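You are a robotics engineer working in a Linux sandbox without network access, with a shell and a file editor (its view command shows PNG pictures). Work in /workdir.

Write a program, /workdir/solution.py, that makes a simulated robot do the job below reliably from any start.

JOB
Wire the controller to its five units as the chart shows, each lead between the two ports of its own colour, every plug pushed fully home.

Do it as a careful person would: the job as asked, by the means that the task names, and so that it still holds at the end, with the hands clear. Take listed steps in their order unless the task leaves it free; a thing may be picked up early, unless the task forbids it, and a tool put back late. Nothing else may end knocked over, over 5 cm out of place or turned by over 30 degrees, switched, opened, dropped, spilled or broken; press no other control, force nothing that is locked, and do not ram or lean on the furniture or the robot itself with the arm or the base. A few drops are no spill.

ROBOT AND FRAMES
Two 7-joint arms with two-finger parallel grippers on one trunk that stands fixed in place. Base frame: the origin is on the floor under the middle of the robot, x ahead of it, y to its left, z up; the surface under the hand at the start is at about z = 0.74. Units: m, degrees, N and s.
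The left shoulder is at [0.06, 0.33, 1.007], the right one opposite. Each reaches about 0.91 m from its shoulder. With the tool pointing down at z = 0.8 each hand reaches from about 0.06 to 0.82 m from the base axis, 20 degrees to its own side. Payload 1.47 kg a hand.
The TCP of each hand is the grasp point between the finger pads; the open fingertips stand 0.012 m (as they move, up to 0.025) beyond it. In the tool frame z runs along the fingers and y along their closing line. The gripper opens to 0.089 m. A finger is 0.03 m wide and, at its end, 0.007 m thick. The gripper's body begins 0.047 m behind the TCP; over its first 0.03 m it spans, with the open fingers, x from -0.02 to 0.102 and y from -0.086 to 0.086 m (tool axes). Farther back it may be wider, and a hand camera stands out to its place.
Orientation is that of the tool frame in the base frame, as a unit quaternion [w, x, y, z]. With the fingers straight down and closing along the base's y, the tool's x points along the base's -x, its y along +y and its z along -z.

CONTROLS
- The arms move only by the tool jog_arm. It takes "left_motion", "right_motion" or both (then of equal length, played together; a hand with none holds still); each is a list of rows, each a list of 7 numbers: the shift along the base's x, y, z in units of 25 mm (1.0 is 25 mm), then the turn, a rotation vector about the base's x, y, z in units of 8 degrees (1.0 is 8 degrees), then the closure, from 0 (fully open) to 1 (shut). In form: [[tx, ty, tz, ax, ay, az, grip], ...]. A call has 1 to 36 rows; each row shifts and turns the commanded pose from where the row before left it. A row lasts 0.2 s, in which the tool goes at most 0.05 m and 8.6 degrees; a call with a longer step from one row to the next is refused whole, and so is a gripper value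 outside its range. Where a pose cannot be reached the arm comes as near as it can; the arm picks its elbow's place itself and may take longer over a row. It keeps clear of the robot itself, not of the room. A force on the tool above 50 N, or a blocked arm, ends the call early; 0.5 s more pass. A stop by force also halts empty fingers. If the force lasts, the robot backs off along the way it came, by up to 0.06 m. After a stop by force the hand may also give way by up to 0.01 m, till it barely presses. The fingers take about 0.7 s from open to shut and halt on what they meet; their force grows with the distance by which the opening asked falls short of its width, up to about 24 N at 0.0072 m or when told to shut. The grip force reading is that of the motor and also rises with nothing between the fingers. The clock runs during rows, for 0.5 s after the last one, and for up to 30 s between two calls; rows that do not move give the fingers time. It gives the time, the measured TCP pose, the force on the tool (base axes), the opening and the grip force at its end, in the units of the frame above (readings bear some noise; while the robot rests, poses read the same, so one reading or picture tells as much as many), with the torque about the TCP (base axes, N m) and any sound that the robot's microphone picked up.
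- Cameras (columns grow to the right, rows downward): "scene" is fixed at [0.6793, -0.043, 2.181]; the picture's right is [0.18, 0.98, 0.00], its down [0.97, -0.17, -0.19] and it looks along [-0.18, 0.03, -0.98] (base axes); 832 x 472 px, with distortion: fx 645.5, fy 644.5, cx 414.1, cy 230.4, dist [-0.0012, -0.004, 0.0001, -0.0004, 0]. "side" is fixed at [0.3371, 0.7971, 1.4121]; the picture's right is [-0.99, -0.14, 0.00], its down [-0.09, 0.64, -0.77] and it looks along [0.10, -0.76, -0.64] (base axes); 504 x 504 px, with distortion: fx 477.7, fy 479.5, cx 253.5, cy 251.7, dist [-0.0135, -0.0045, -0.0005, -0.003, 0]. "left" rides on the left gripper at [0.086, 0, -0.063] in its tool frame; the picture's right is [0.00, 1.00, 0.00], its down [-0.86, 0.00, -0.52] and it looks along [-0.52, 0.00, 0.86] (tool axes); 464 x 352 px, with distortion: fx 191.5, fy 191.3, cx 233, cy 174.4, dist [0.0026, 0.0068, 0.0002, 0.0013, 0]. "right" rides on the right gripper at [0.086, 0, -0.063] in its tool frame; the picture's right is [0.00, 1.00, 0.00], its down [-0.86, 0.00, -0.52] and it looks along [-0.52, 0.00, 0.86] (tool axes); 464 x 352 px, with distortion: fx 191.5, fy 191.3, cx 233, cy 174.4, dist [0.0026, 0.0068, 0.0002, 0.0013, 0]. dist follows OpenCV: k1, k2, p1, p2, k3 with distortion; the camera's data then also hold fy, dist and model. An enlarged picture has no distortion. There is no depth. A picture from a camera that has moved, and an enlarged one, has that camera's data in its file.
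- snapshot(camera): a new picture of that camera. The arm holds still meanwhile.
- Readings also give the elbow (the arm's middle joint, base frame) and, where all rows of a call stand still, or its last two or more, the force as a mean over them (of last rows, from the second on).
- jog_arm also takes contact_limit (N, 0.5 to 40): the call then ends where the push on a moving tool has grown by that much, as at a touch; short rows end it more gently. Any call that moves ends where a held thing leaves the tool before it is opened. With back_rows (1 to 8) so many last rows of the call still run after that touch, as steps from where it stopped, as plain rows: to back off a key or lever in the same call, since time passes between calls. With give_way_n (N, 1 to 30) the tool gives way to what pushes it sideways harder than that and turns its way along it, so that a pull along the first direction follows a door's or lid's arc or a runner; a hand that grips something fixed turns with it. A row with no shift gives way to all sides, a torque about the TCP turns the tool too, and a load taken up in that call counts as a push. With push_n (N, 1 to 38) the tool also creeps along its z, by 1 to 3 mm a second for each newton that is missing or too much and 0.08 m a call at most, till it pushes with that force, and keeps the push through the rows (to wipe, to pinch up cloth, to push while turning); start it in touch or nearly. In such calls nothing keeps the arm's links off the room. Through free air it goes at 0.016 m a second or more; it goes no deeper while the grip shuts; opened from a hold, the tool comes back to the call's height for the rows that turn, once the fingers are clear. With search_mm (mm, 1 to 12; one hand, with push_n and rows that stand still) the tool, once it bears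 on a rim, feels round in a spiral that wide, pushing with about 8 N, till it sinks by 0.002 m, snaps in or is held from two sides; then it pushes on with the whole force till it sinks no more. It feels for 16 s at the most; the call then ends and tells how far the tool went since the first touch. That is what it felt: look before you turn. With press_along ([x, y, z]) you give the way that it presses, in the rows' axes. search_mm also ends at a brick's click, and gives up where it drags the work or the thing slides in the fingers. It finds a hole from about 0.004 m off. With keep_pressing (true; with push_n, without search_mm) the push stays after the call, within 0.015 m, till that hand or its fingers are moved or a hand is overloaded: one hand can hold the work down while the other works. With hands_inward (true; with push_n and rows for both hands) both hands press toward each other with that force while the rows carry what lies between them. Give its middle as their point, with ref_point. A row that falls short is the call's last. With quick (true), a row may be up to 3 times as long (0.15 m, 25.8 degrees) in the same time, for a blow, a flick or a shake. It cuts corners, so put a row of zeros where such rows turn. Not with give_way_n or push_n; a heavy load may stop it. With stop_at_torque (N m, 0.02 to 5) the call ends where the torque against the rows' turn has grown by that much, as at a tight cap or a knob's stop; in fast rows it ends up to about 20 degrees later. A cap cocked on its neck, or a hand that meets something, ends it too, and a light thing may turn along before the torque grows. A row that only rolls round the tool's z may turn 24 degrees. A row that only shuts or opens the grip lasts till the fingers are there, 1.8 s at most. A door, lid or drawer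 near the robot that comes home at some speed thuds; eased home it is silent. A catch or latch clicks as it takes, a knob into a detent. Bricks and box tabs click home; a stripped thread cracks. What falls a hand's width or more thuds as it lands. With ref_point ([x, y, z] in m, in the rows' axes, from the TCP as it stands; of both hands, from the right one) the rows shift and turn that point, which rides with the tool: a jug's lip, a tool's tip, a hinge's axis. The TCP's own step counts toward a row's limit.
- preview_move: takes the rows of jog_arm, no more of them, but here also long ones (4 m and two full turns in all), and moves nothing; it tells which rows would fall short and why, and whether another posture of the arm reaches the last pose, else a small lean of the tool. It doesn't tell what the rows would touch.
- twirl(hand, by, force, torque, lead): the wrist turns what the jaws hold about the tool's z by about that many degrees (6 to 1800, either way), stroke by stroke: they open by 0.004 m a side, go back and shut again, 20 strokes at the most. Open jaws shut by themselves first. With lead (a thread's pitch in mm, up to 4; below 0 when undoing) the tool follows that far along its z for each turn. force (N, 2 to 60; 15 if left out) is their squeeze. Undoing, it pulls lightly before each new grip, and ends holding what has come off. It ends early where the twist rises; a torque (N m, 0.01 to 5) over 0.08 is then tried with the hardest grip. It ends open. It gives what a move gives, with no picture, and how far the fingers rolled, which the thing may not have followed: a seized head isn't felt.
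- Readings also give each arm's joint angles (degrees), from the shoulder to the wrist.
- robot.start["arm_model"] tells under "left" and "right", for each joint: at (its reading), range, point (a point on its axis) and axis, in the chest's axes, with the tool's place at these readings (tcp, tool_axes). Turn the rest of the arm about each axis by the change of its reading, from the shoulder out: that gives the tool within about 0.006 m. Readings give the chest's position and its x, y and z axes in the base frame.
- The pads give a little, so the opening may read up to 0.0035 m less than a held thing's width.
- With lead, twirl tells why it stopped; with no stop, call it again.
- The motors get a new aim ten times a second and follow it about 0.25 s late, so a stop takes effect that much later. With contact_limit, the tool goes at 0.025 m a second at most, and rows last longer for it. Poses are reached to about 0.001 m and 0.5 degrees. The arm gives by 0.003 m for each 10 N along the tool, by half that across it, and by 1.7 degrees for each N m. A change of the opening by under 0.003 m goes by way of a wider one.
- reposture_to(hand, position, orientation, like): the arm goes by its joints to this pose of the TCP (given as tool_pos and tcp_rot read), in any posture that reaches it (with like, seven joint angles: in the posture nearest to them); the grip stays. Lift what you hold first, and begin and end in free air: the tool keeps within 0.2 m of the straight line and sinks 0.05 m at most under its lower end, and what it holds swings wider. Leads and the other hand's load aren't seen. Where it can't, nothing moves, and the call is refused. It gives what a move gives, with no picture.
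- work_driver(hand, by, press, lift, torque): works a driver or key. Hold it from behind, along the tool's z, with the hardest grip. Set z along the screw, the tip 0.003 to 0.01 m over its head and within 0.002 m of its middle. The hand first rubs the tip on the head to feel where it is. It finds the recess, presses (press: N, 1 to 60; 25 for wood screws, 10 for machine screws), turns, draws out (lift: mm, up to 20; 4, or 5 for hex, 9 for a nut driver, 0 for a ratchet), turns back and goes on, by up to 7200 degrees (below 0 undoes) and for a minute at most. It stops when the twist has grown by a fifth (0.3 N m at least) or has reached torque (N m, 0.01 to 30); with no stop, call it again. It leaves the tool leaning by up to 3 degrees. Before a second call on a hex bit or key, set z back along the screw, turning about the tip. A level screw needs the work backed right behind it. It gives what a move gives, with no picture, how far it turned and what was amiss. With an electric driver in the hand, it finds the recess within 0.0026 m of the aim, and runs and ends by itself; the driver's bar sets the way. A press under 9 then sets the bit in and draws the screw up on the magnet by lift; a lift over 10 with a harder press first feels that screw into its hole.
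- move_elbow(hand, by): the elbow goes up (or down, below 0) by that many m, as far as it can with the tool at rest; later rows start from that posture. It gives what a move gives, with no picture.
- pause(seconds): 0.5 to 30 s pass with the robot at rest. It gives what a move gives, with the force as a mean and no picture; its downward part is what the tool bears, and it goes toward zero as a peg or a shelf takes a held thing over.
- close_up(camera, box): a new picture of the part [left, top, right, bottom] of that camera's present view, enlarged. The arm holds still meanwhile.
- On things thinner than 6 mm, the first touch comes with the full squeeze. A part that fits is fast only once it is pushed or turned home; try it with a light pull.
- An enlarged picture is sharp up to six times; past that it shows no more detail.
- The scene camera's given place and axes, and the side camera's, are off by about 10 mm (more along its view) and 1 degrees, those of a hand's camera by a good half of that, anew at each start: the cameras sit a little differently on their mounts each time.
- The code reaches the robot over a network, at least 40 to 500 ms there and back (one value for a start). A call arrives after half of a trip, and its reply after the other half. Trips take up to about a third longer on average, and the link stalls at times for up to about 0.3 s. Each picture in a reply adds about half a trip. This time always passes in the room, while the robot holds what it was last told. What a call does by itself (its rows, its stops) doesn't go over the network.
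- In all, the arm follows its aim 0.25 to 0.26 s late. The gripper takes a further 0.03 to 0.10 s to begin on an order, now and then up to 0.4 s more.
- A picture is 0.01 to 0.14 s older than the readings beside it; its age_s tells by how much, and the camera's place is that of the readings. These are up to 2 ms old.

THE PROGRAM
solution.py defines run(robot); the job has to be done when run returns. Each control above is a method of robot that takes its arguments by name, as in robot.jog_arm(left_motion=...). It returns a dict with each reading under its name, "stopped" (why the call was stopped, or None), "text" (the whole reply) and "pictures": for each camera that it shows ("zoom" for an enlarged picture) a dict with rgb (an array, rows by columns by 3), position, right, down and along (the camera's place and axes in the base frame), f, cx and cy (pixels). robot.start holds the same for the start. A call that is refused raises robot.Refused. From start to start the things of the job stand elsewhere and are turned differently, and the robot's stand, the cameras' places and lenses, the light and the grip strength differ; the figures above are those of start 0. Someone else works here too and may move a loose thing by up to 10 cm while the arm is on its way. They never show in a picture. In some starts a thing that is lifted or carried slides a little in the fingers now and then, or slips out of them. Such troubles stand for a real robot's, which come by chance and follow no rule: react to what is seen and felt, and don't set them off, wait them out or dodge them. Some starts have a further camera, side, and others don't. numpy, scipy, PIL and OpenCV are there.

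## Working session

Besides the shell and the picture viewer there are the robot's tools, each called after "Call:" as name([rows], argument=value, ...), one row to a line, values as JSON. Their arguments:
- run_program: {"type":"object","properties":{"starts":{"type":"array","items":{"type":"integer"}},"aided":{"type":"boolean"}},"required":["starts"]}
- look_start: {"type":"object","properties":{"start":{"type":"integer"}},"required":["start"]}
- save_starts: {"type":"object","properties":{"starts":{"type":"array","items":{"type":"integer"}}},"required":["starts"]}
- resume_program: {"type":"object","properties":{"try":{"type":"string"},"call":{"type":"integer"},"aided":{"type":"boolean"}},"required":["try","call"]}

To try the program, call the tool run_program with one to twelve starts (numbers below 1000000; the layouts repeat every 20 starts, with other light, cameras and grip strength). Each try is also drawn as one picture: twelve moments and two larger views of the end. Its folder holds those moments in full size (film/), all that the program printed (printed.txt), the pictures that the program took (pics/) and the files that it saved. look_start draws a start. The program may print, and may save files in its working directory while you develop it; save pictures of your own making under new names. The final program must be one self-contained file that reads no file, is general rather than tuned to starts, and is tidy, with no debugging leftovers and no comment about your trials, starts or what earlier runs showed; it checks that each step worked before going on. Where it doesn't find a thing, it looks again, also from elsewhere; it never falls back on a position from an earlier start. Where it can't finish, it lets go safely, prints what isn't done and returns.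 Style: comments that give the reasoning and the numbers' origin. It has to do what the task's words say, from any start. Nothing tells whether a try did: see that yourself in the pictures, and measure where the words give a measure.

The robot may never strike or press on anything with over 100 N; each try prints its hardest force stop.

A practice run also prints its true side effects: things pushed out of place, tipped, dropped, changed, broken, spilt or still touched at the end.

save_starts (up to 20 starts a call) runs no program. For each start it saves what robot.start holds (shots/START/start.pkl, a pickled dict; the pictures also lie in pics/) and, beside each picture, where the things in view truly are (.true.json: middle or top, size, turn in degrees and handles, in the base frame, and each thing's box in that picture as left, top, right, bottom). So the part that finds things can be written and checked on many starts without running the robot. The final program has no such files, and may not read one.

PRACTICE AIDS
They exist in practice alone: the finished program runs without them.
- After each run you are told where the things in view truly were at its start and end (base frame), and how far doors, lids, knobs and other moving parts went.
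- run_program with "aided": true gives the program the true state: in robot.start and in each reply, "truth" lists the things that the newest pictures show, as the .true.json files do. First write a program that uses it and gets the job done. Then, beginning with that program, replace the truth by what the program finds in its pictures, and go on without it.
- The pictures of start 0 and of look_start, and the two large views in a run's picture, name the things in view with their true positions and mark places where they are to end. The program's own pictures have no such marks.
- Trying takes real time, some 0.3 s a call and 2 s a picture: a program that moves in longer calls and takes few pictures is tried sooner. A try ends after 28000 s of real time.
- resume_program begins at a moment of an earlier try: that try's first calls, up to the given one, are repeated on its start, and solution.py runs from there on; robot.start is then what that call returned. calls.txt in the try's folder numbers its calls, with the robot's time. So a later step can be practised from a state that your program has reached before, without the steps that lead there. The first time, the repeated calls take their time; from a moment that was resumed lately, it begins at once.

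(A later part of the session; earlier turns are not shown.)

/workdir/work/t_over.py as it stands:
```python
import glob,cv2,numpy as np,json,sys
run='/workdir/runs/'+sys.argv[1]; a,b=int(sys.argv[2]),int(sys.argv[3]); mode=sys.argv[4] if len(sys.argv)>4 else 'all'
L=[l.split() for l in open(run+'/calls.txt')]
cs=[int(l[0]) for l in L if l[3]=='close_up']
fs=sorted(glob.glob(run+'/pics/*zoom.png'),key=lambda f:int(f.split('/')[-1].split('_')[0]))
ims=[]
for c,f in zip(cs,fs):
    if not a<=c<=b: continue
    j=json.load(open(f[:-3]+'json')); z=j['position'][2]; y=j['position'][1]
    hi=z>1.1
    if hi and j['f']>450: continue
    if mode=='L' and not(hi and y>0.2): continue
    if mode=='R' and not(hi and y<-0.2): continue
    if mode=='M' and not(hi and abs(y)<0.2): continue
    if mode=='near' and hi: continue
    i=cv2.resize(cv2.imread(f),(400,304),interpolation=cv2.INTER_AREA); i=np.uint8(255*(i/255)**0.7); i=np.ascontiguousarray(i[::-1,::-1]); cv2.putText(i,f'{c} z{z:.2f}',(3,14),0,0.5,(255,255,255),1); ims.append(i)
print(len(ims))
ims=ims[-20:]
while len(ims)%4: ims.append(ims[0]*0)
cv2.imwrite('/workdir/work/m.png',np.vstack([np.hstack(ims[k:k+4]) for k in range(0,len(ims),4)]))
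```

```bash
cd /workdir && sed -n 1130,1700p solution.py
```

```text
                yield cost + len(on), aside

    def search(self, haste):
        """A best-first search, which takes the sooner what looks good the greater the haste."""
        # A hook is undone when its turn comes, so here it holds up neither of its leads.
        covered = frozenset((colour, upper) for colour, lead in self.leads.items()
                            for upper, _ in lead.covers if colour not in above(self.leads, upper))
        ticket, visited = itertools.count(), set()
        queue = [(0, next(ticket), 0, self.leads, covered, [])]
        while len(visited) < 1000:   # some seconds of thought
            _, _, spent, lying, covered, steps = heapq.heappop(queue)
            todo = [colour for colour in lying if not lying[colour].wired]
            if not todo:
                return steps
            if (*lying.values(), covered) in visited:
                continue
            visited.add((*lying.values(), covered))
            for colour in todo:
                pinned = 15 * sum(lower == colour for lower, _ in covered)
                for cost, target in self.options(colour, lying):
                    after, total = {**lying, colour: target}, spent + cost + pinned
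                    pairs = {pair for pair in covered if colour not in pair}
                    if not target.wired:
                        pairs |= {(other, colour) for other in todo
                                  if other != colour and self.overlap(target, lying[other])}
                    to_come = sum(self.walk(after[other], self.final[other])
                                  for other in todo if not after[other].wired)
                    heapq.heappush(queue, (total + haste * to_come, next(ticket), total, after,
                                           frozenset(pairs), steps + [(colour, target.plugs)]))
        return None

    def steps(self):
        """The best order that can be found in a short time."""
        haste = 1.2
        while (steps := self.search(haste)) is None:
            haste *= 1.6
        return steps


def left_first(lead, rig):
    """The plugs in the order that leaves the cable without a curl once both point ahead."""
    angles = np.unwrap(np.arctan2(*lead.tangents().T[::-1]))
    first, second = (wrap(plug.heading - rig.heading) for plug in lead.plugs)
    turn = math.degrees(angles[-8] - angles[7]) - (second - first)
    return lead.plugs if turn > 0 else lead.plugs[::-1]


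def outdated(task, planned, leads):
    """Whether a lead has got to its goals, or another one no longer lies as it did."""
    colour, goals = task
    if planned.keys() != leads.keys():
        return True
    shifts = [min(np.linalg.norm(plug.centre - old.centre) for old in planned[other].plugs)
              for other in leads if other != colour for plug in leads[other].plugs]
    return max(shifts, default=0) > 0.04 or reached(leads[colour], goals)


def plan_step(rig, hands, leads, colour, goals, reluctance):
    """The first of the fewest moves that bring both plugs to their goals, as (hand, colour,
    plug, to), or None if there is no way.

    reluctance(hand, plug) is an added cost for taking that plug with that hand now."""
    plugs = left_first(leads[colour], rig)
    if any(plug.port and plug.port is not goal.port for plug, goal in zip(plugs, goals)):
        plugs = plugs[::-1]
    others = [lead for lead in leads.values() if lead.colour != colour]
    # The places: where the plugs are, their goals, and stepping stones in two bands of the bench.
    places, costs = [*plugs, *goals], [np.inf, np.inf, 0.0, 0.0]
    for left in np.arange(-WORK_SIDE, WORK_SIDE + 0.001, 0.0125):
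        for depths in (np.arange(0.08, 0.175, 0.01), np.arange(0.18, WORK_DEPTH + 0.001, 0.01)):
            spots = rig.point(left, depths, LEAD_Z)
            cost = crowding(spots, rig.heading, colour, others) + 4 * abs(depths - 0.13)
            if np.isfinite(cost.min()):
                places.append(Plug(spots[cost.argmin()], rig.heading))
                costs.append(cost.min())
    centres = np.array([place.centre for place in places])
    apart = np.linalg.norm(centres[:, None, :2] - centres[:, :2], axis=-1)
    lefts, in_port = rig.left(centres), np.array([bool(place.port) for place in places])
    # stance[a, b]: the cost of having the left plug at a and the right one at b.
    stance = strain(apart) + np.where(lefts[:, None] - lefts < SPAN_LEAST, 8, 0)
    # carry[h, a, b]: the cost of hand h taking a plug from a to b.
    carry = np.full((len(hands), *apart.shape), np.inf)
    for cost, hand in zip(carry, hands):
        able = np.array([hand.reaches(centre) for centre in centres])
        across = np.maximum(-hand.sign * centres[:, 1], 0)
        effort = 1 + np.array(costs) + apart + across + across[:, None]
        cost[np.ix_(able, able)] = effort[np.ix_(able, able)]
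        cost[in_port] = np.inf
        cost[:, 4:][apart[:, 4:] < STRIDE_LEAST] = np.inf
        for k, plug in enumerate(plugs):
            # A poor grip matters more at a port; it may pay to lay the plug down anew first.
            cost[k] += reluctance(hand, plug) * (1 + in_port)
    # allowed[k][a, b]: the same with the better hand for plug k, which shuns its twin's goal.
    allowed = [np.where(np.arange(len(places)) == 3 - k, np.inf, carry.min(0)) for k in (0, 1)]
    # remaining[a, b]: the least cost from a stance to the goals, worked out backward from them.
    remaining = np.full(apart.shape, np.inf)
    remaining[np.ix_(*[[2 + k] + [k] * int(arrived(plugs[k], goals[k])) for k in (0, 1)])] = 0
    for _ in range(10):
        then = remaining + stance
        remaining = np.minimum(remaining, np.minimum((allowed[0][:, :, None] + then[None]).min(1),
                                                     (allowed[1][None] + then[:, None]).min(2)))
    then = remaining + stance
    first = np.array([allowed[0][0] + then[:, 1], allowed[1][1] + then[0]])
    first[[plug.stuck for plug in plugs]] = np.inf
    if not np.isfinite(first.min()):
        return None
    k, to = np.unravel_index(first.argmin(), first.shape)
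    hand, target = hands[carry[:, k, to].argmin()], places[to]
    if not target.port:
        # Stretched, the cable turns its plugs outward; laid down so, a plug stays put.
        outward = (1 - 2 * k) * 25 * ramp(apart[to, 1 - k], 0.15, SPAN_MOST)
        target = Plug(target.centre, hand.nearest_heading(target.centre, rig.heading + outward))
    return hand, colour, plugs[k], target


# ---------------------------------------------------------------------------- the job

FINGER_REACH = 0.0254            # shut on a plug, the fingertips stand this far below the TCP
GRIP_Z = TABLE + FINGER_REACH + 0.0047   # so the tips just pass over a cable beside the plug
# How far behind the body's middle it is gripped. With the first the fingers end 6 mm off the
# port's face; the others get them past a thing that lies beside the body's front or back.
GRIP_BACKS = 0.003, 0.012, -0.007
CARRY_Z = TABLE + 0.115          # takes a held plug 0.04 m over those already plugged in
LOOK_Z = TABLE + 0.13            # from here the camera sees a plug beneath the fingertips
SPARE = 0.012                    # how much wider than a plug the fingers open
HAND_ROOM = 0.075                # turned by 45 degrees, the gripper's body reaches this far ahead
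MOVES_MOST = 80                  # five leads need 4 to 6 moves each; the rest is for setbacks
UNHOOKINGS_MOST = 8              # a hook takes one move, and five leads have few of them
ROUNDS_MOST = 5                  # how often the work is taken up before it is given up
PUSH = 17                        # a plug snaps in at 13 N; at 22 N it slides in the fingers


@dataclass
class Hold:
    """A plug in a hand: its middle and its own axes, both in the tool frame."""
    colour: str
    centre: np.ndarray
    axes: np.ndarray
    on_side: bool = False        # a flat plug that the fingers hold by its top and bottom

    def tool_pose(self, plug):
        """Where the tool must be for the held plug to be at this place."""
        axes = plug.axes @ self.axes.T
        return plug.centre - axes @ self.centre, axes

    def lean(self):
        """By how much the plug's nose is raised, and its left side, if the hand is upright."""
        return np.degrees(np.arcsin(-self.axes[2, :2]))


class Job:
    """The two hands, what is known of the rig and the leads, and the steps of the work."""

    def __init__(self, robot):
        readings = dict(robot.start)
        self.hands = [Hand(robot, side, readings) for side in ('left', 'right')]
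        self.rig = Rig()
        self.filled = set()      # ports that hold their plug
        self.doubtful = set()    # those of them whose plug is not known to be fully home
        self.moves = self.unhookings = 0
        self.task = None         # (colour, goals of its plugs) of the lead that is under way
        self.planned = None      # the leads as they lay when that was chosen
        self.tries = []          # (hand, plug) of each move, and once more if it went wrong
        self.lookouts = []       # (hand, pose, colours) of the latest look over the bench

    def other(self, hand):
        return self.hands[hand is self.hands[0]]

    def park(self):
        for hand in sorted(self.hands, key=lambda hand: hand.position[2]):
            hand.park()

    def unwired(self):
        return [colour for colour in KINDS
                if len(self.filled.intersection(self.rig.pair(colour))) < 2]

    def unfinished(self):
        return [colour for colour in KINDS
                if colour in self.unwired() or self.doubtful.intersection(self.rig.pair(colour))]

    def withdraw(self):
        """Leaves both hands empty and clear of the work."""
        for hand in self.hands:
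            self.let_go(hand)
        self.park()

    # ------------------------------------------------------------------------ looking

    def lookout(self, hand, left, depth=0.17):
        """The pose from which the camera, 0.45 m up, sees the bench past the fingers."""
        axes, camera = tool_axes(self.rig.heading, -22), self.rig.point(left, depth, TABLE + 0.45)
        # The wrist is then 0.175 m ahead of the camera. More than 0.61 m out from the shoulder,
        # the elbow is nearly straight and may stay so.
        wrist = math.sqrt(0.61 ** 2 - (camera[1] - hand.shoulder[1]) ** 2)
        camera[0] = min(camera[0], hand.shoulder[0] + wrist - 0.175)
        return camera - axes @ hand.mount[0], axes

    def slant(self, colours, point):
        """How far to the side of a view's camera a point lies."""
        return abs(self.rig.left(point) - self.rig.left(colours.view.position))

    def nearest_view(self, point):
        return min((colours for _, _, colours in self.lookouts),
                   key=lambda colours: self.slant(colours, point))

    def look_over(self, shift, depth, least):
        """The leads whose two plugs show in three views from above."""
        rig = self.rig
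        self.park()
        near, far = sorted(self.hands, key=lambda hand: -hand.sign * rig.origin[1])
        self.lookouts = []
        for hand, aside in ((far, 0.3), (near, 0.3), (near, 0.0)):
            left = shift + hand.sign * aside
            pose = self.lookout(hand, left, depth)
            if hand.miss(*pose)[0] > 0.012:
                hand.move(*pose)     # a pose that falls a little short serves as well
            view = hand.look(rig.point(left, depth + np.array([-0.18, 0.28])), margin=2)
            self.lookouts.append((hand, (hand.position, hand.axes), read_colours(view, rig)))
        leads = {}
        for colour in KINDS:
            plugs = self.choose_plugs(colour, least)
            if len(plugs) == 2:
                colours = self.nearest_view((plugs[0].centre + plugs[1].centre) / 2)
                leads[colour] = trace_lead(colours, colour, plugs)
        return leads

    def choose_plugs(self, colour, least):
        """The two plugs of a colour: those in ports, then the best seen loose ones."""
        plugs = [seated(port) for port in self.rig.pair(colour) if port in self.filled]
        if len(plugs) == 2:
            return plugs
        found = []
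        for _, _, colours in self.lookouts:
            # Seen at a slant, a plug in a port seems to lie on the bench further off.
            view = colours.view
            ghosts = [view.meet(view.project(plug.centre), LEAD_Z) for plug in plugs]
            for score, plug in find_plugs(colours, colour, self.rig):
                real = all(np.linalg.norm(plug.centre - ghost) > 0.025 for ghost in ghosts)
                if real and score > least:
                    found.append((score - self.slant(colours, plug.centre), plug))
        for _, plug in sorted(found, key=lambda item: -item[0]):
            if all(np.linalg.norm(plug.centre - other.centre) > 0.015 for other in plugs):
                plugs.append(plug)
        return plugs[:2]

    def find_leads(self):
        """Looks again from elsewhere while a lead is missing, then also for half hidden plugs.
        A lead that stays hidden may well show once the others have been moved."""
        for shift, depth, least in ((0.0, 0.17, CLEAR_PLUG), (0.06, 0.10, CLEAR_PLUG),
                                    (-0.06, 0.21, FAINT_PLUG), (0.0, 0.14, FAINT_PLUG)):
            leads = self.look_over(shift, depth, least)
            if len(leads) == len(KINDS):
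                break
        return leads

    def find_covers(self, leads):
        """Notes which lead lies on which, from an enlarged picture of each place where two meet."""
        loose = [lead for lead in leads.values() if not lead.wired]
        pairs = {pair: [] for pair in itertools.combinations(loose, 2) if gap_between(*pair) < 0.02}
        for hand, pose, colours in self.lookouts[::-1]:
            # A cable in the air shifts from view to view, so both are traced in this one.
            traced = functools.cache(lambda lead: trace_lead(colours, lead.colour, lead.plugs))
            for pair, found in pairs.items():
                seen = [traced(lead) for lead in pair]
                for stretches in contacts(*seen):
                    points = seen[0].line[stretches[0]]
                    if self.nearest_view(points.mean(0)) is colours:
                        hand.travel(*pose)
                        enlarged = colours.enlarged(hand.look(points, margin=12))
                        found += [(k, point) for k, point in crossings(enlarged, seen, stretches)
                                  if is_new(point, found)]
        for pair, found in pairs.items():
            for k, point in binding(pair, found):
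                pair[k].covers.append((pair[1 - k].colour, point))

    def examine(self, hand, hold, slack):
        """Sees how the plug sits in the fingers, where it may have slid or never lain flat.

        It is expected within slack along its axis. A free fit is true to about 0.5 mm and
        half a degree, so it is believed only where it is clearly the better one. The plug's rear
< truncated lines 281-284 >
...ray(box) @ axes.T)
        expected = fit_plug(view, hold.colour, centre, axes, [slack, 0.0005, 0.0002, 1, 0.4, 0.3])
        free = fit_plug(view, hold.colour, centre, axes, [0.005, 0.001, 0.004, 12, 12, 2])
        better = free.score > 1.15 * expected.score and free.rear > 1.05 * expected.rear
        fit = free if better else expected
        if fit.score < FITTING_PLUG:
            raise Trouble(f'the {hold.colour} plug does not sit between the fingers')
        hold.centre, hold.axes = (fit.centre - hand.position) @ hand.axes, hand.axes.T @ fit.axes

    def gap(self, hand, port):
        """The widest gap between a port and the body of its plug; None if it holds none."""
        home, kind = seated(port), KINDS[port.colour]
        for back, left in ((0.01, 0.0), (0.03, hand.sign * 0.03)):
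            hand.travel(at_height(home.along(-back) + left * leftward(port.heading), LOOK_Z),
                        tool_axes(port.heading))
            view = hand.look(home.along([BODY / 2, -BODY / 2 - BOOT - kind.tip]), margin=12)
            fits = [fit_plug(view, port.colour, home.along(-out), home.axes,
                             [0.003, 0.0005, 0.0003, 2, 2, 2])
                    for out in np.arange(0, kind.tip, 0.008)]
            score, _, centre, axes = max(fits, key=lambda fit: fit.score)
            if score > FITTING_PLUG:
                # A plug that is cocked in its port stands off at one corner.
                cocked = abs(ahead(port.heading) @ axes[:, 1:]) @ [kind.width / 2, kind.height / 2]
                return (home.centre - centre) @ ahead(port.heading) + cocked
        return None

    # ------------------------------------------------------------------------ handling

    def take(self, hand, colour, plug):
        """Looks at a loose plug from close by, since it may have been moved, and grips it."""
        self.other(hand).park()
        hand.closure = 0.3       # wide enough to see the plug between the fingers
        heading = hand.nearest_heading(plug.centre, plug.heading)
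        hand.travel(at_height(plug.centre, LOOK_Z), tool_axes(heading))
        around = np.array([-0.045, 0.045])
        colours = read_colours(hand.look(level_grid(plug.centre, around, around)), self.rig)
        score, plug = match_plug(colours, colour, plug.centre, 0.015)
        if score < FAINT_PLUG:
            raise Trouble(f'the {colour} plug is no longer where it was')
        return self.grip(hand, colour, plug)

    def descend(self, hand, position, axes):
        """Lowers the open fingers to a pose and tells whether nothing was in their way."""
        for height, step in ((0.022, GENTLE), (0.0, CREEP)):
            if not hand.move(position + height * UP, axes, step, contact_limit=6):
                hand.move(hand.position + 0.015 * UP, step=GENTLE)
                return False
        hand.settle(position, axes)
        return True

    def grip(self, hand, colour, plug):
        """Grips a plug's body from above. Where the wrist cannot line up, the fingers turn it."""
        kind, heading = KINDS[colour], hand.nearest_heading(plug.centre, plug.heading)
        askew = math.radians(abs(wrap(heading - plug.heading)))
        hand.open_to(kind.width + SPARE + BODY * math.sin(askew))
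        for back in GRIP_BACKS[:2] if plug.port else GRIP_BACKS:
            hold = Hold(colour, np.array([-back, 0, GRIP_Z - TABLE - kind.height / 2]), tool_axes())
            position, axes = hold.tool_pose(Plug(plug.centre, heading))
            if self.descend(hand, position, axes):
                break
        else:
            raise Trouble(f'the hand could not get down to the {colour} plug')
        hand.open_to(0.0)
        hand.latched = False
        if not hand.holds:
            raise Trouble(f'the fingers missed the {colour} plug')
        hold.centre[2] += hand.position[2] - position[2]
        hold.on_side = kind.width - hand.width > 0.0012   # the flat ones are 2 mm lower or more
        if not hold.on_side:
            self.examine(hand, hold, 0.002)
        return hold

    def carry(self, hand, position, axes):
        """Up, over and down to a tool pose."""
        hand.travel(at_height(hand.position, CARRY_Z), hand.axes, GENTLE)
        hand.travel(at_height(position, CARRY_Z), axes, GENTLE)
        hand.travel(position, axes, GENTLE)
        if not hand.holds:
            raise Trouble('a plug slipped out of the fingers')

    def release(self, hand):
        """Opens only a little, so that the fingers touch no neighbouring plug, and rises."""
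        if hand.closure == 1:
            hand.open_to(max(hand.width, 0.013) + SPARE)
        hand.move(at_height(hand.position, max(LOOK_Z, hand.position[2])), step=GENTLE)

    def let_go(self, hand):
        """Lowers whatever the hand still holds till it touches, so that nothing is dropped."""
        if hand.holds:
            hand.move(at_height(hand.position, GRIP_Z), step=CREEP, contact_limit=4)
        self.release(hand)

    def lay_down(self, hand, hold, target):
        """Sets a held plug on the bench. The next look over the bench shows how it lies."""
        kind = KINDS[hold.colour]
        axes = tool_axes(hand.nearest_heading(target.centre, target.heading))
        position = at_height(target.centre, TABLE + kind.height / 2) - axes @ hold.centre
        self.carry(hand, position + 0.012 * UP, axes)
        # A plug held on its side is let go 5 mm up, so that its cable can turn it back.
        height = 0.005 + (kind.width - kind.height) / 2 if hold.on_side else 0.001
        hand.move(position + height * UP, axes, CREEP, contact_limit=4)
        self.release(hand)

    def tow(self, hand, leads, colour, plug):
        """Draws a plug away from the boxes by its cable, which is taken as near to the plug as
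        the hand has room. The next look over the bench shows how it lies."""
        lead = leads[colour]
        way = 1 if plug is lead.plugs[0] else -1
        # The first 20 mm are left out, so that the fingers miss the boot.
        line, tangents = (values[lead.is_cable][::way][10:]
                          for values in (lead.line, way * lead.tangents()))
        lack = ramp(self.rig.depth(line), HAND_ROOM, 0)
        for other in leads.keys() - {colour}:
            lack += ramp(leads[other].clearance(line)[0], 0.025, 0)
        k = np.argmin(lack + 0.002 * np.arange(len(line)))
        axes = tool_axes(hand.nearest_heading(line[k], heading_of(-tangents[k])))
        hand.travel(at_height(line[k], LOOK_Z), axes)
        hand.open_to(0.028)      # the traced line is true to some millimetres
        if self.descend(hand, at_height(line[k], TABLE + FINGER_REACH + 0.001), axes):
            hand.open_to(0.0)
            hand.move(hand.position + 0.003 * UP, step=CREEP)
            # The pull stays below the 10 N that would draw the other plug from its port.
            hand.move(hand.position - 0.05 * ahead(self.rig.heading), step=CREEP, contact_limit=5)
        self.release(hand)

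    def push(self, hand, hold, port):
        """Pushes a held plug along its port's axis and tells whether it went home."""
        way, home = ahead(port.heading), hold.tool_pose(seated(port))[0]
        # The first push may end on the catch's resistance; the second one meets the bottom.
        for _ in range(2):
            # The arm gives by some 9 mm before it pushes hard enough.
            beyond = hand.position + ((home - hand.position) @ way + 0.012) * way
            hand.jog(hand.rows_to(beyond, hand.axes, 0.002), contact_limit=PUSH)
            if not hand.holds:
                raise Trouble(f'the {hold.colour} plug slipped out of the fingers')
            if (home - hand.position) @ way > KINDS[hold.colour].tip - 0.002:
                return False     # it has met the rim
        return hand.latched or (home - hand.position) @ way < 0.001

    def plug_in(self, hand, hold, port):
        """Lines a held plug up 5 mm before its port and pushes it in. If it meets the rim, it
        is drawn back and examined again, and the next push begins by feeling for the hole."""
        kind, way, home = KINDS[hold.colour], ahead(port.heading), seated(port)
        if hold.on_side:
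            raise Trouble(f'the {hold.colour} plug lay on its side')
        before = Plug(home.along(-kind.tip - 0.012), port.heading)
        self.carry(hand, *hold.tool_pose(before))
        for attempt in range(3):
            self.examine(hand, hold, 0.0003)
            # The hand leans so that the plug is level. Beyond these bounds it would touch the box.
            pitch, roll = hold.lean()
            if not (-16 < pitch < 8 and abs(roll) < 28 and hold.centre[0] < 0.0005):
                raise Trouble(f'the {hold.colour} plug sits too badly in the fingers')
            position, axes = hold.tool_pose(before)
            hand.move(position + 0.007 * way, axes, CREEP)
            hand.settle(position + 0.007 * way, axes)
            if attempt:
                hand.move(position + 0.016 * way, axes, 0.001, contact_limit=3)
                hand.jog(hand.rest(10), push_n=14, search_mm=4, press_along=way.tolist())
            if self.push(hand, hold, port):
                self.release(hand)
                return
            # Straight back first, in case the tip is in the hole.
            hand.move(hand.position + ((position - hand.position) @ way) * way, step=CREEP)
        raise Trouble(f'the {hold.colour} plug does not go into its port')

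    def secure(self, hand, port):
        """Notes whether a port holds its plug, and pushes one home that stands out."""
        self.other(hand).park()
        # The fit is true to about 0.3 mm. What shows after a firm push is mostly that error.
        for tolerance in (0.0007, 0.001, 0.001):
            gap = self.gap(hand, port)
            if gap is None:
                self.filled.discard(port)
                return
            self.filled.add(port)
            if gap < tolerance:
                self.doubtful.discard(port)
                return
            self.doubtful.add(port)
            try:
                plug = Plug(seated(port).along(-gap), port.heading, port)
                self.push(hand, self.grip(hand, port.colour, plug), port)
            except Trouble as trouble:
                print(f'Setback: {trouble}.')
            self.release(hand)

    def move_plug(self, leads, hand, colour, plug, target):
        """One step of the plan. Whatever goes wrong, the hand ends empty."""
        hold = None
        self.tries.append((hand, plug))
        try:
            hold = self.take(hand, colour, plug)
            if target.port:
                self.plug_in(hand, hold, target.port)
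            else:
                self.lay_down(hand, hold, target)
        except Trouble as trouble:
            print(f'Setback: {trouble}.')
            self.task = None
            self.tries.append((hand, plug))
            if hold and hand.holds:
                self.lay_down(hand, hold, plug)
            else:
                self.let_go(hand)
            if not hold and self.rig.depth(plug.centre) < HAND_ROOM:
                self.tow(hand, leads, colour, plug)
        if hold and target.port:
            self.secure(hand, target.port)

    # ------------------------------------------------------------------------ the whole

    def reluctance(self, hand, plug):
        """Dislike of a grip that the wrist cannot line up, that has failed before, or that
        keeps coming round."""
        askew = abs(wrap(hand.nearest_heading(plug.centre, plug.heading) - plug.heading))
        tries = sum(same_place(plug, old) for which, old in self.tries if which is hand)
        # Beyond 35 degrees, closing fingers would sooner push a plug away than turn it.
        return askew / 20 + 10 * (askew > 35) + 2 * max(tries - 1, 0)

    def next_move(self, leads):
        """Keeps to the lead that is under way, and plans anew once it has arrived."""
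        rig, hands = self.rig, self.hands
        for plug in (plug for lead in leads.values() for plug in lead.plugs):
            # Six entries are three failures running. Moving another plug may make room.
            plug.stuck = sum(same_place(plug, old) for _, old in self.tries[-6:]) == 6
        if self.task and not outdated(self.task, self.planned, leads):
            if move := plan_step(rig, hands, leads, *self.task, self.reluctance):
                return move
        self.find_covers(leads)
        self.task, self.planned = None, leads
        # Once half of all moves are spent, clearing the way is evidently not helping.
        impatience = max(0, self.moves - MOVES_MOST / 2) / 2
        for colour, goals in Ordering(rig, leads, impatience).steps():
            if leads[colour].covers and self.unhookings < UNHOOKINGS_MOST:
                if move := plan_unhooking(rig, hands, leads, self.reluctance):
                    self.unhookings += 1
                    return move
            if move := plan_step(rig, hands, leads, colour, goals, self.reluctance):
                self.task = colour, goals
                return move
        raise Trouble('no lead that is left can be seen and taken')

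    def survey(self):
        """Measures the rig from scratch, and keeps the result only if it is complete."""
        self.park()
        for hand in self.hands:
            hand.mount_error = np.zeros(6)
        rig = Rig()
        rig.survey(self.hands)
        self.rig = rig
        for hand in self.hands:
            hand.home = self.lookout(hand, hand.sign * 0.3)

    def wire(self):
        """Moves one plug after each look over the bench, till every port is filled."""
        if not self.rig.ports:
            self.survey()
        self.tries = []
        while self.unwired() and self.moves < MOVES_MOST:
            self.moves += 1
            leads = self.find_leads()
            self.move_plug(leads, *self.next_move(leads))
            if any(hand.heard_pop for hand in self.hands):
                self.check()

    def check(self):
        """Work on later leads may have tugged at earlier ones, so all ports are looked at again."""
        for hand in self.hands:
            hand.heard_pop = False
        self.doubtful = set(self.rig.ports)
        for port in sorted(self.rig.ports, key=lambda port: port.centre[1]):
            self.secure(self.hands[int(port.centre[1] < 0)], port)


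def run(robot):
    job = Job(robot)
    for _ in range(ROUNDS_MOST):
        for stage in (job.wire, job.check):
            try:
                stage()
            except Exception as trouble:   # whatever it was, what follows looks at things anew
                print(f'Setback: {trouble}.')
            job.withdraw()
        if not job.unfinished():
            print('All five leads are plugged in.')
            return
    print(f'Not done. These leads are not fully plugged in: {", ".join(job.unfinished())}.')
```

```bash
cd /workdir && sed -n 405,500p runs/024_start207/calls.txt | cut -c1-220
```

```text
405 773.2 s jog_arm
406 774.4 s jog_arm
407 776.0 s jog_arm
408 777.5 s jog_arm
409 777.6 s close_up
410 781.3 s jog_arm
411 781.4 s close_up
412 781.7 s close_up
413 784.3 s jog_arm
414 784.5 s close_up
415 792.4 s jog_arm
416 792.5 s close_up
417 794.2 s jog_arm
418 798.2 s jog_arm
419 800.0 s jog_arm
420 801.0 s jog_arm
421 802.2 s jog_arm
422 804.1 s jog_arm
423 805.1 s jog_arm
424 806.8 s jog_arm
425 808.5 s jog_arm
426 809.6 s jog_arm
427 811.4 s jog_arm
428 814.0 s jog_arm
429 814.2 s close_up
430 814.4 s close_up
431 817.0 s jog_arm
432 817.2 s close_up
433 823.1 s close_up
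434 826.5 s jog_arm
435 826.6 s close_up
436 830.4 s jog_arm
437 830.6 s close_up
438 832.3 s jog_arm
439 836.3 s jog_arm
440 838.1 s jog_arm
441 839.1 s jog_arm
442 840.3 s jog_arm
443 842.1 s jog_arm
444 843.2 s jog_arm
445 844.8 s jog_arm
446 846.6 s jog_arm
447 847.6 s jog_arm
448 849.5 s jog_arm
449 851.9 s jog_arm
450 852.1 s close_up
451 852.3 s close_up
452 854.9 s jog_arm
453 855.1 s close_up
454 860.5 s close_up
455 863.8 s jog_arm
456 863.9 s close_up
457 867.5 s jog_arm
458 867.6 s close_up
459 869.3 s jog_arm
460 873.3 s jog_arm
461 875.1 s jog_arm
462 876.2 s jog_arm
463 877.3 s jog_arm
464 879.1 s jog_arm
465 880.1 s jog_arm
466 881.7 s jog_arm
467 883.5 s jog_arm
468 884.5 s jog_arm
469 886.4 s jog_arm
470 888.9 s jog_arm
471 889.0 s close_up
472 889.2 s close_up
473 891.9 s jog_arm
474 892.0 s close_up
475 897.6 s close_up
476 900.9 s jog_arm
477 901.0 s close_up
478 904.8 s jog_arm
479 904.9 s close_up
480 906.7 s jog_arm
481 910.6 s jog_arm
482 912.4 s jog_arm
483 913.4 s jog_arm
484 914.6 s jog_arm
485 916.6 s jog_arm
486 917.7 s jog_arm
487 918.9 s jog_arm
488 919.2 s close_up
489 922.6 s jog_arm
490 925.5 s jog_arm
491 927.1 s jog_arm
492 928.5 s jog_arm
493 929.8 s jog_arm
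494 932.0 s jog_arm
495 934.8 s jog_arm
496 934.9 s close_up
497 935.1 s close_up
498 937.8 s jog_arm
499 938.0 s close_up
500 945.5 s jog_arm
```

```bash
cd /workdir && python3 work/t_over.py 024_start207 380 520 all && ls runs/024_start207/film
```

```text
32
00_0s.png
01_40s.png
02_95s.png
03_141s.png
04_232s.png
05_326s.png
06_524s.png
07_729s.png
08_898s.png
09_1048s.png
10_1291s.png
11_1435s.png
```

View /workdir/work/m.png

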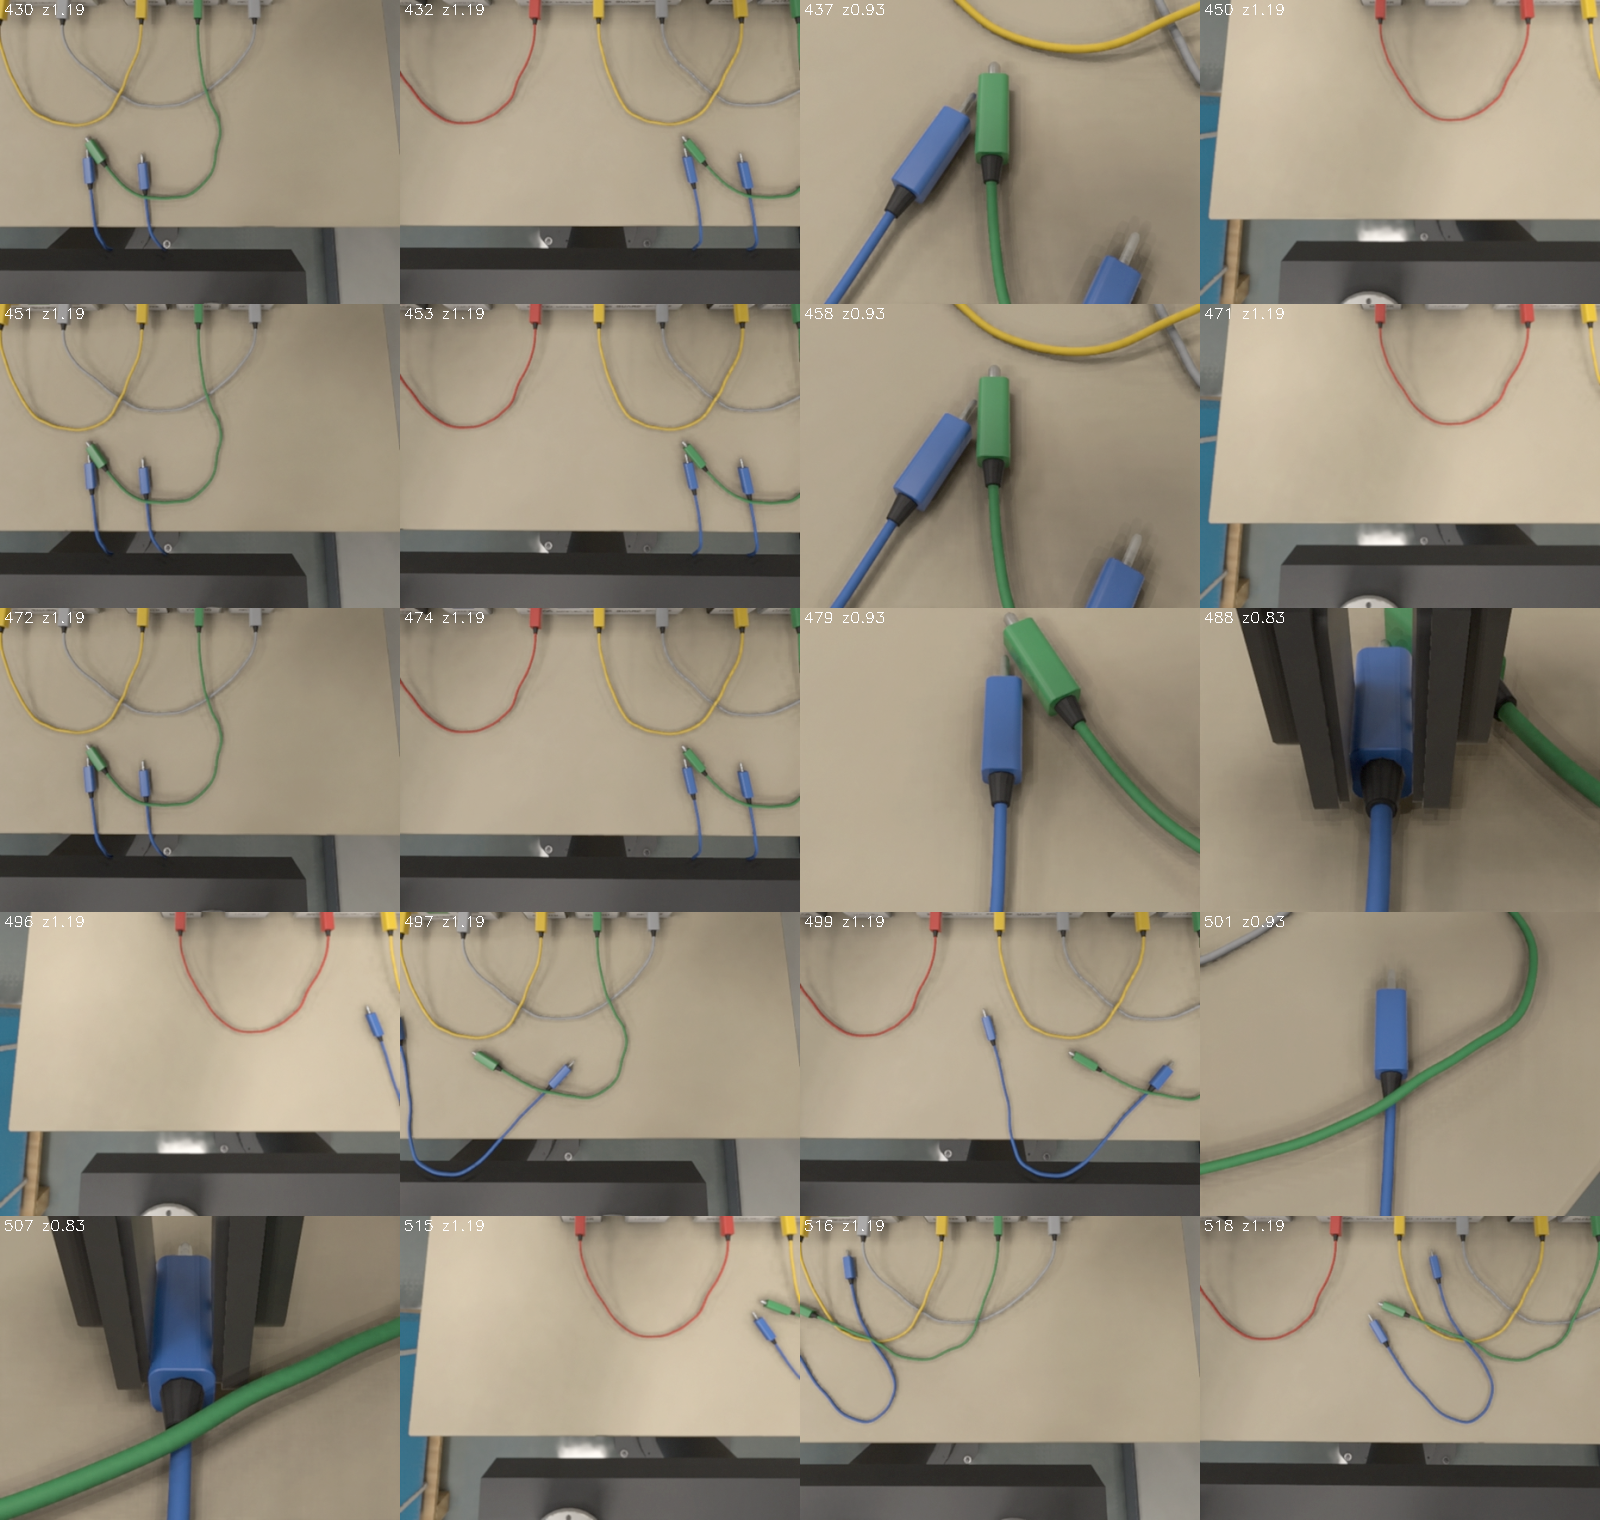

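View /workdir/runs/024_start207/film.png

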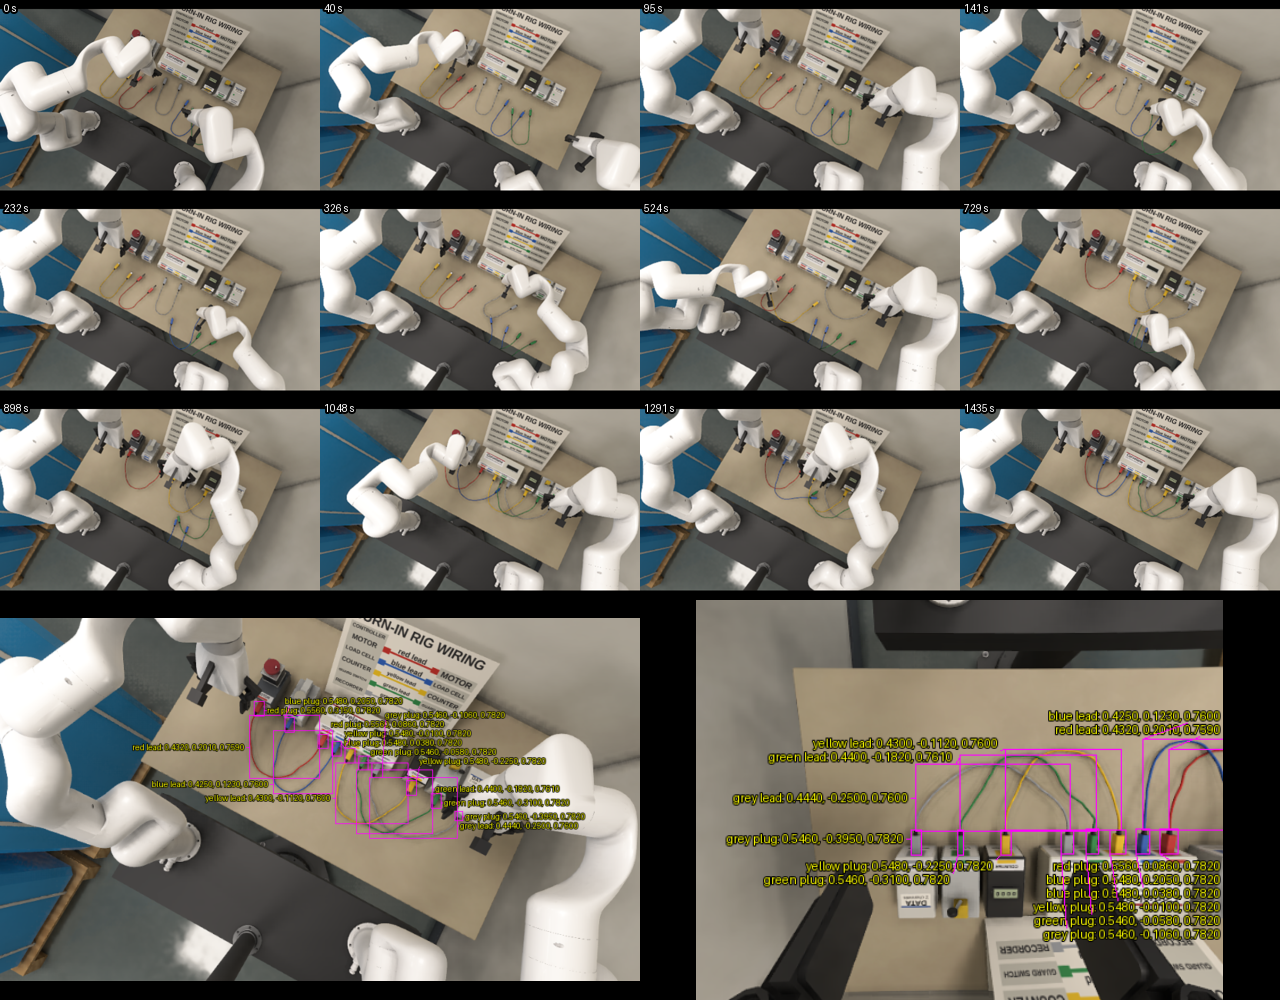

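```bash
cd /workdir && python3 work/t_over.py 024_start207 519 660 all && sed -n 560,690p runs/024_start207/calls.txt | awk '{printf "%s %s %s | ", $1,$2,substr($4,1,3)} END{print ""}'; ls runs/024_start207/pics | head; ls -la runs/024_start207
```

```text
38
560 1058.9 jog | 561 1060.6 jog | 562 1060.7 clo | 563 1064.5 jog | 564 1067.2 rep | 565 1067.3 clo | 566 1067.6 clo | 567 1070.2 jog | 568 1070.4 clo | 569 1076.2 jog | 570 1076.4 clo | 571 1078.3 jog | 572 1082.3 jog | 573 1084.3 jog | 574 1085.5 jog | 575 1085.7 clo | 576 1089.3 jog | 577 1091.3 jog | 578 1092.8 jog | 579 1094.2 jog | 580 1095.8 jog | 581 1096.9 jog | 582 1097.0 clo | 583 1099.5 jog | 584 1099.6 clo | 585 1104.2 jog | 586 1104.4 clo | 587 1107.5 jog | 588 1107.6 clo | 589 1110.4 jog | 590 1112.9 jog | 591 1115.0 jog | 592 1116.0 jog | 593 1117.0 jog | 594 1118.1 jog | 595 1119.3 jog | 596 1119.4 clo | 597 1122.8 jog | 598 1124.7 jog | 599 1125.9 jog | 600 1127.5 jog | 601 1127.7 clo | 602 1130.6 jog | 603 1130.7 clo | 604 1133.8 jog | 605 1133.9 clo | 606 1136.8 jog | 607 1136.9 clo | 608 1139.4 jog | 609 1139.5 clo | 610 1142.5 jog | 611 1142.6 clo | 612 1147.0 jog | 613 1149.7 jog | 614 1149.9 clo | 615 1152.5 jog | 616 1152.6 clo | 617 1155.0 jog | 618 1155.2 clo | 619 1159.8 jog | 620 1159.9 clo | 621 1163.0 jog | 622 1163.1 clo | 623 1168.7 jog | 624 1168.8 clo | 625 1169.1 clo | 626 1171.6 jog | 627 1171.8 clo | 628 1176.9 clo | 629 1177.2 clo | 630 1181.7 jog | 631 1184.8 jog | 632 1185.0 clo | 633 1186.7 jog | 634 1190.6 jog | 635 1192.5 jog | 636 1193.6 jog | 637 1194.8 jog | 638 1196.6 jog | 639 1197.7 jog | 640 1199.3 jog | 641 1201.2 jog | 642 1202.3 jog | 643 1204.1 jog | 644 1207.5 jog | 645 1208.6 jog | 646 1212.6 jog | 647 1214.7 jog | 648 1215.8 jog | 649 1216.8 jog | 650 1217.8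 jog | 651 1219.2 jog | 652 1220.3 jog | 653 1223.9 jog | 654 1225.2 jog | 655 1227.2 jog | 656 1230.3 jog | 657 1232.0 rep | 658 1232.2 clo | 659 1232.4 clo | 660 1234.9 jog | 661 1235.0 clo | 662 1240.1 clo | 663 1240.3 clo | 664 1244.2 jog | 665 1244.3 clo | 666 1246.0 jog | 667 1250.0 jog | 668 1252.0 jog | 669 1253.1 jog | 670 1254.3 jog | 671 1256.2 jog | 672 1257.2 jog | 673 1258.8 jog | 674 1260.8 jog | 675 1262.1 jog | 676 1262.2 clo | 677 1265.0 jog | 678 1266.9 jog | 679 1268.3 jog | 680 1268.6 clo | 681 1271.6 jog | 682 1273.4 jog | 683 1275.3 jog | 684 1276.9 jog | 685 1278.1 jog | 686 1280.2 jog | 687 1281.8 jog | 688 1281.9 clo | 689 1284.3 jog | 690 1284.4 clo | 
000_left.json
000_left.png
000_right.json
000_right.png
000_scene.json
000_scene.png
000_side.json
000_side.png
008_zoom.json
008_zoom.png
total 1576
drwxr-xr-x   4 agent agent    4096 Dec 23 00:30 .
drwxr-xr-x 133 agent agent    4096 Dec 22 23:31 ..
-rw-r--r--   1 agent agent   15923 Jan  1  1970 calls.txt
drwxr-xr-x   2 agent agent    4096 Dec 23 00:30 film
-rw-r--r--   1 agent agent 1469774 Jan  1  1970 film.png
drwxr-xr-x   2 agent agent   20480 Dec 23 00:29 pics
-rw-r--r--   1 agent agent     354 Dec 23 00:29 printed.txt
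-rw-r--r--   1 agent agent   87450 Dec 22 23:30 solution.py
```

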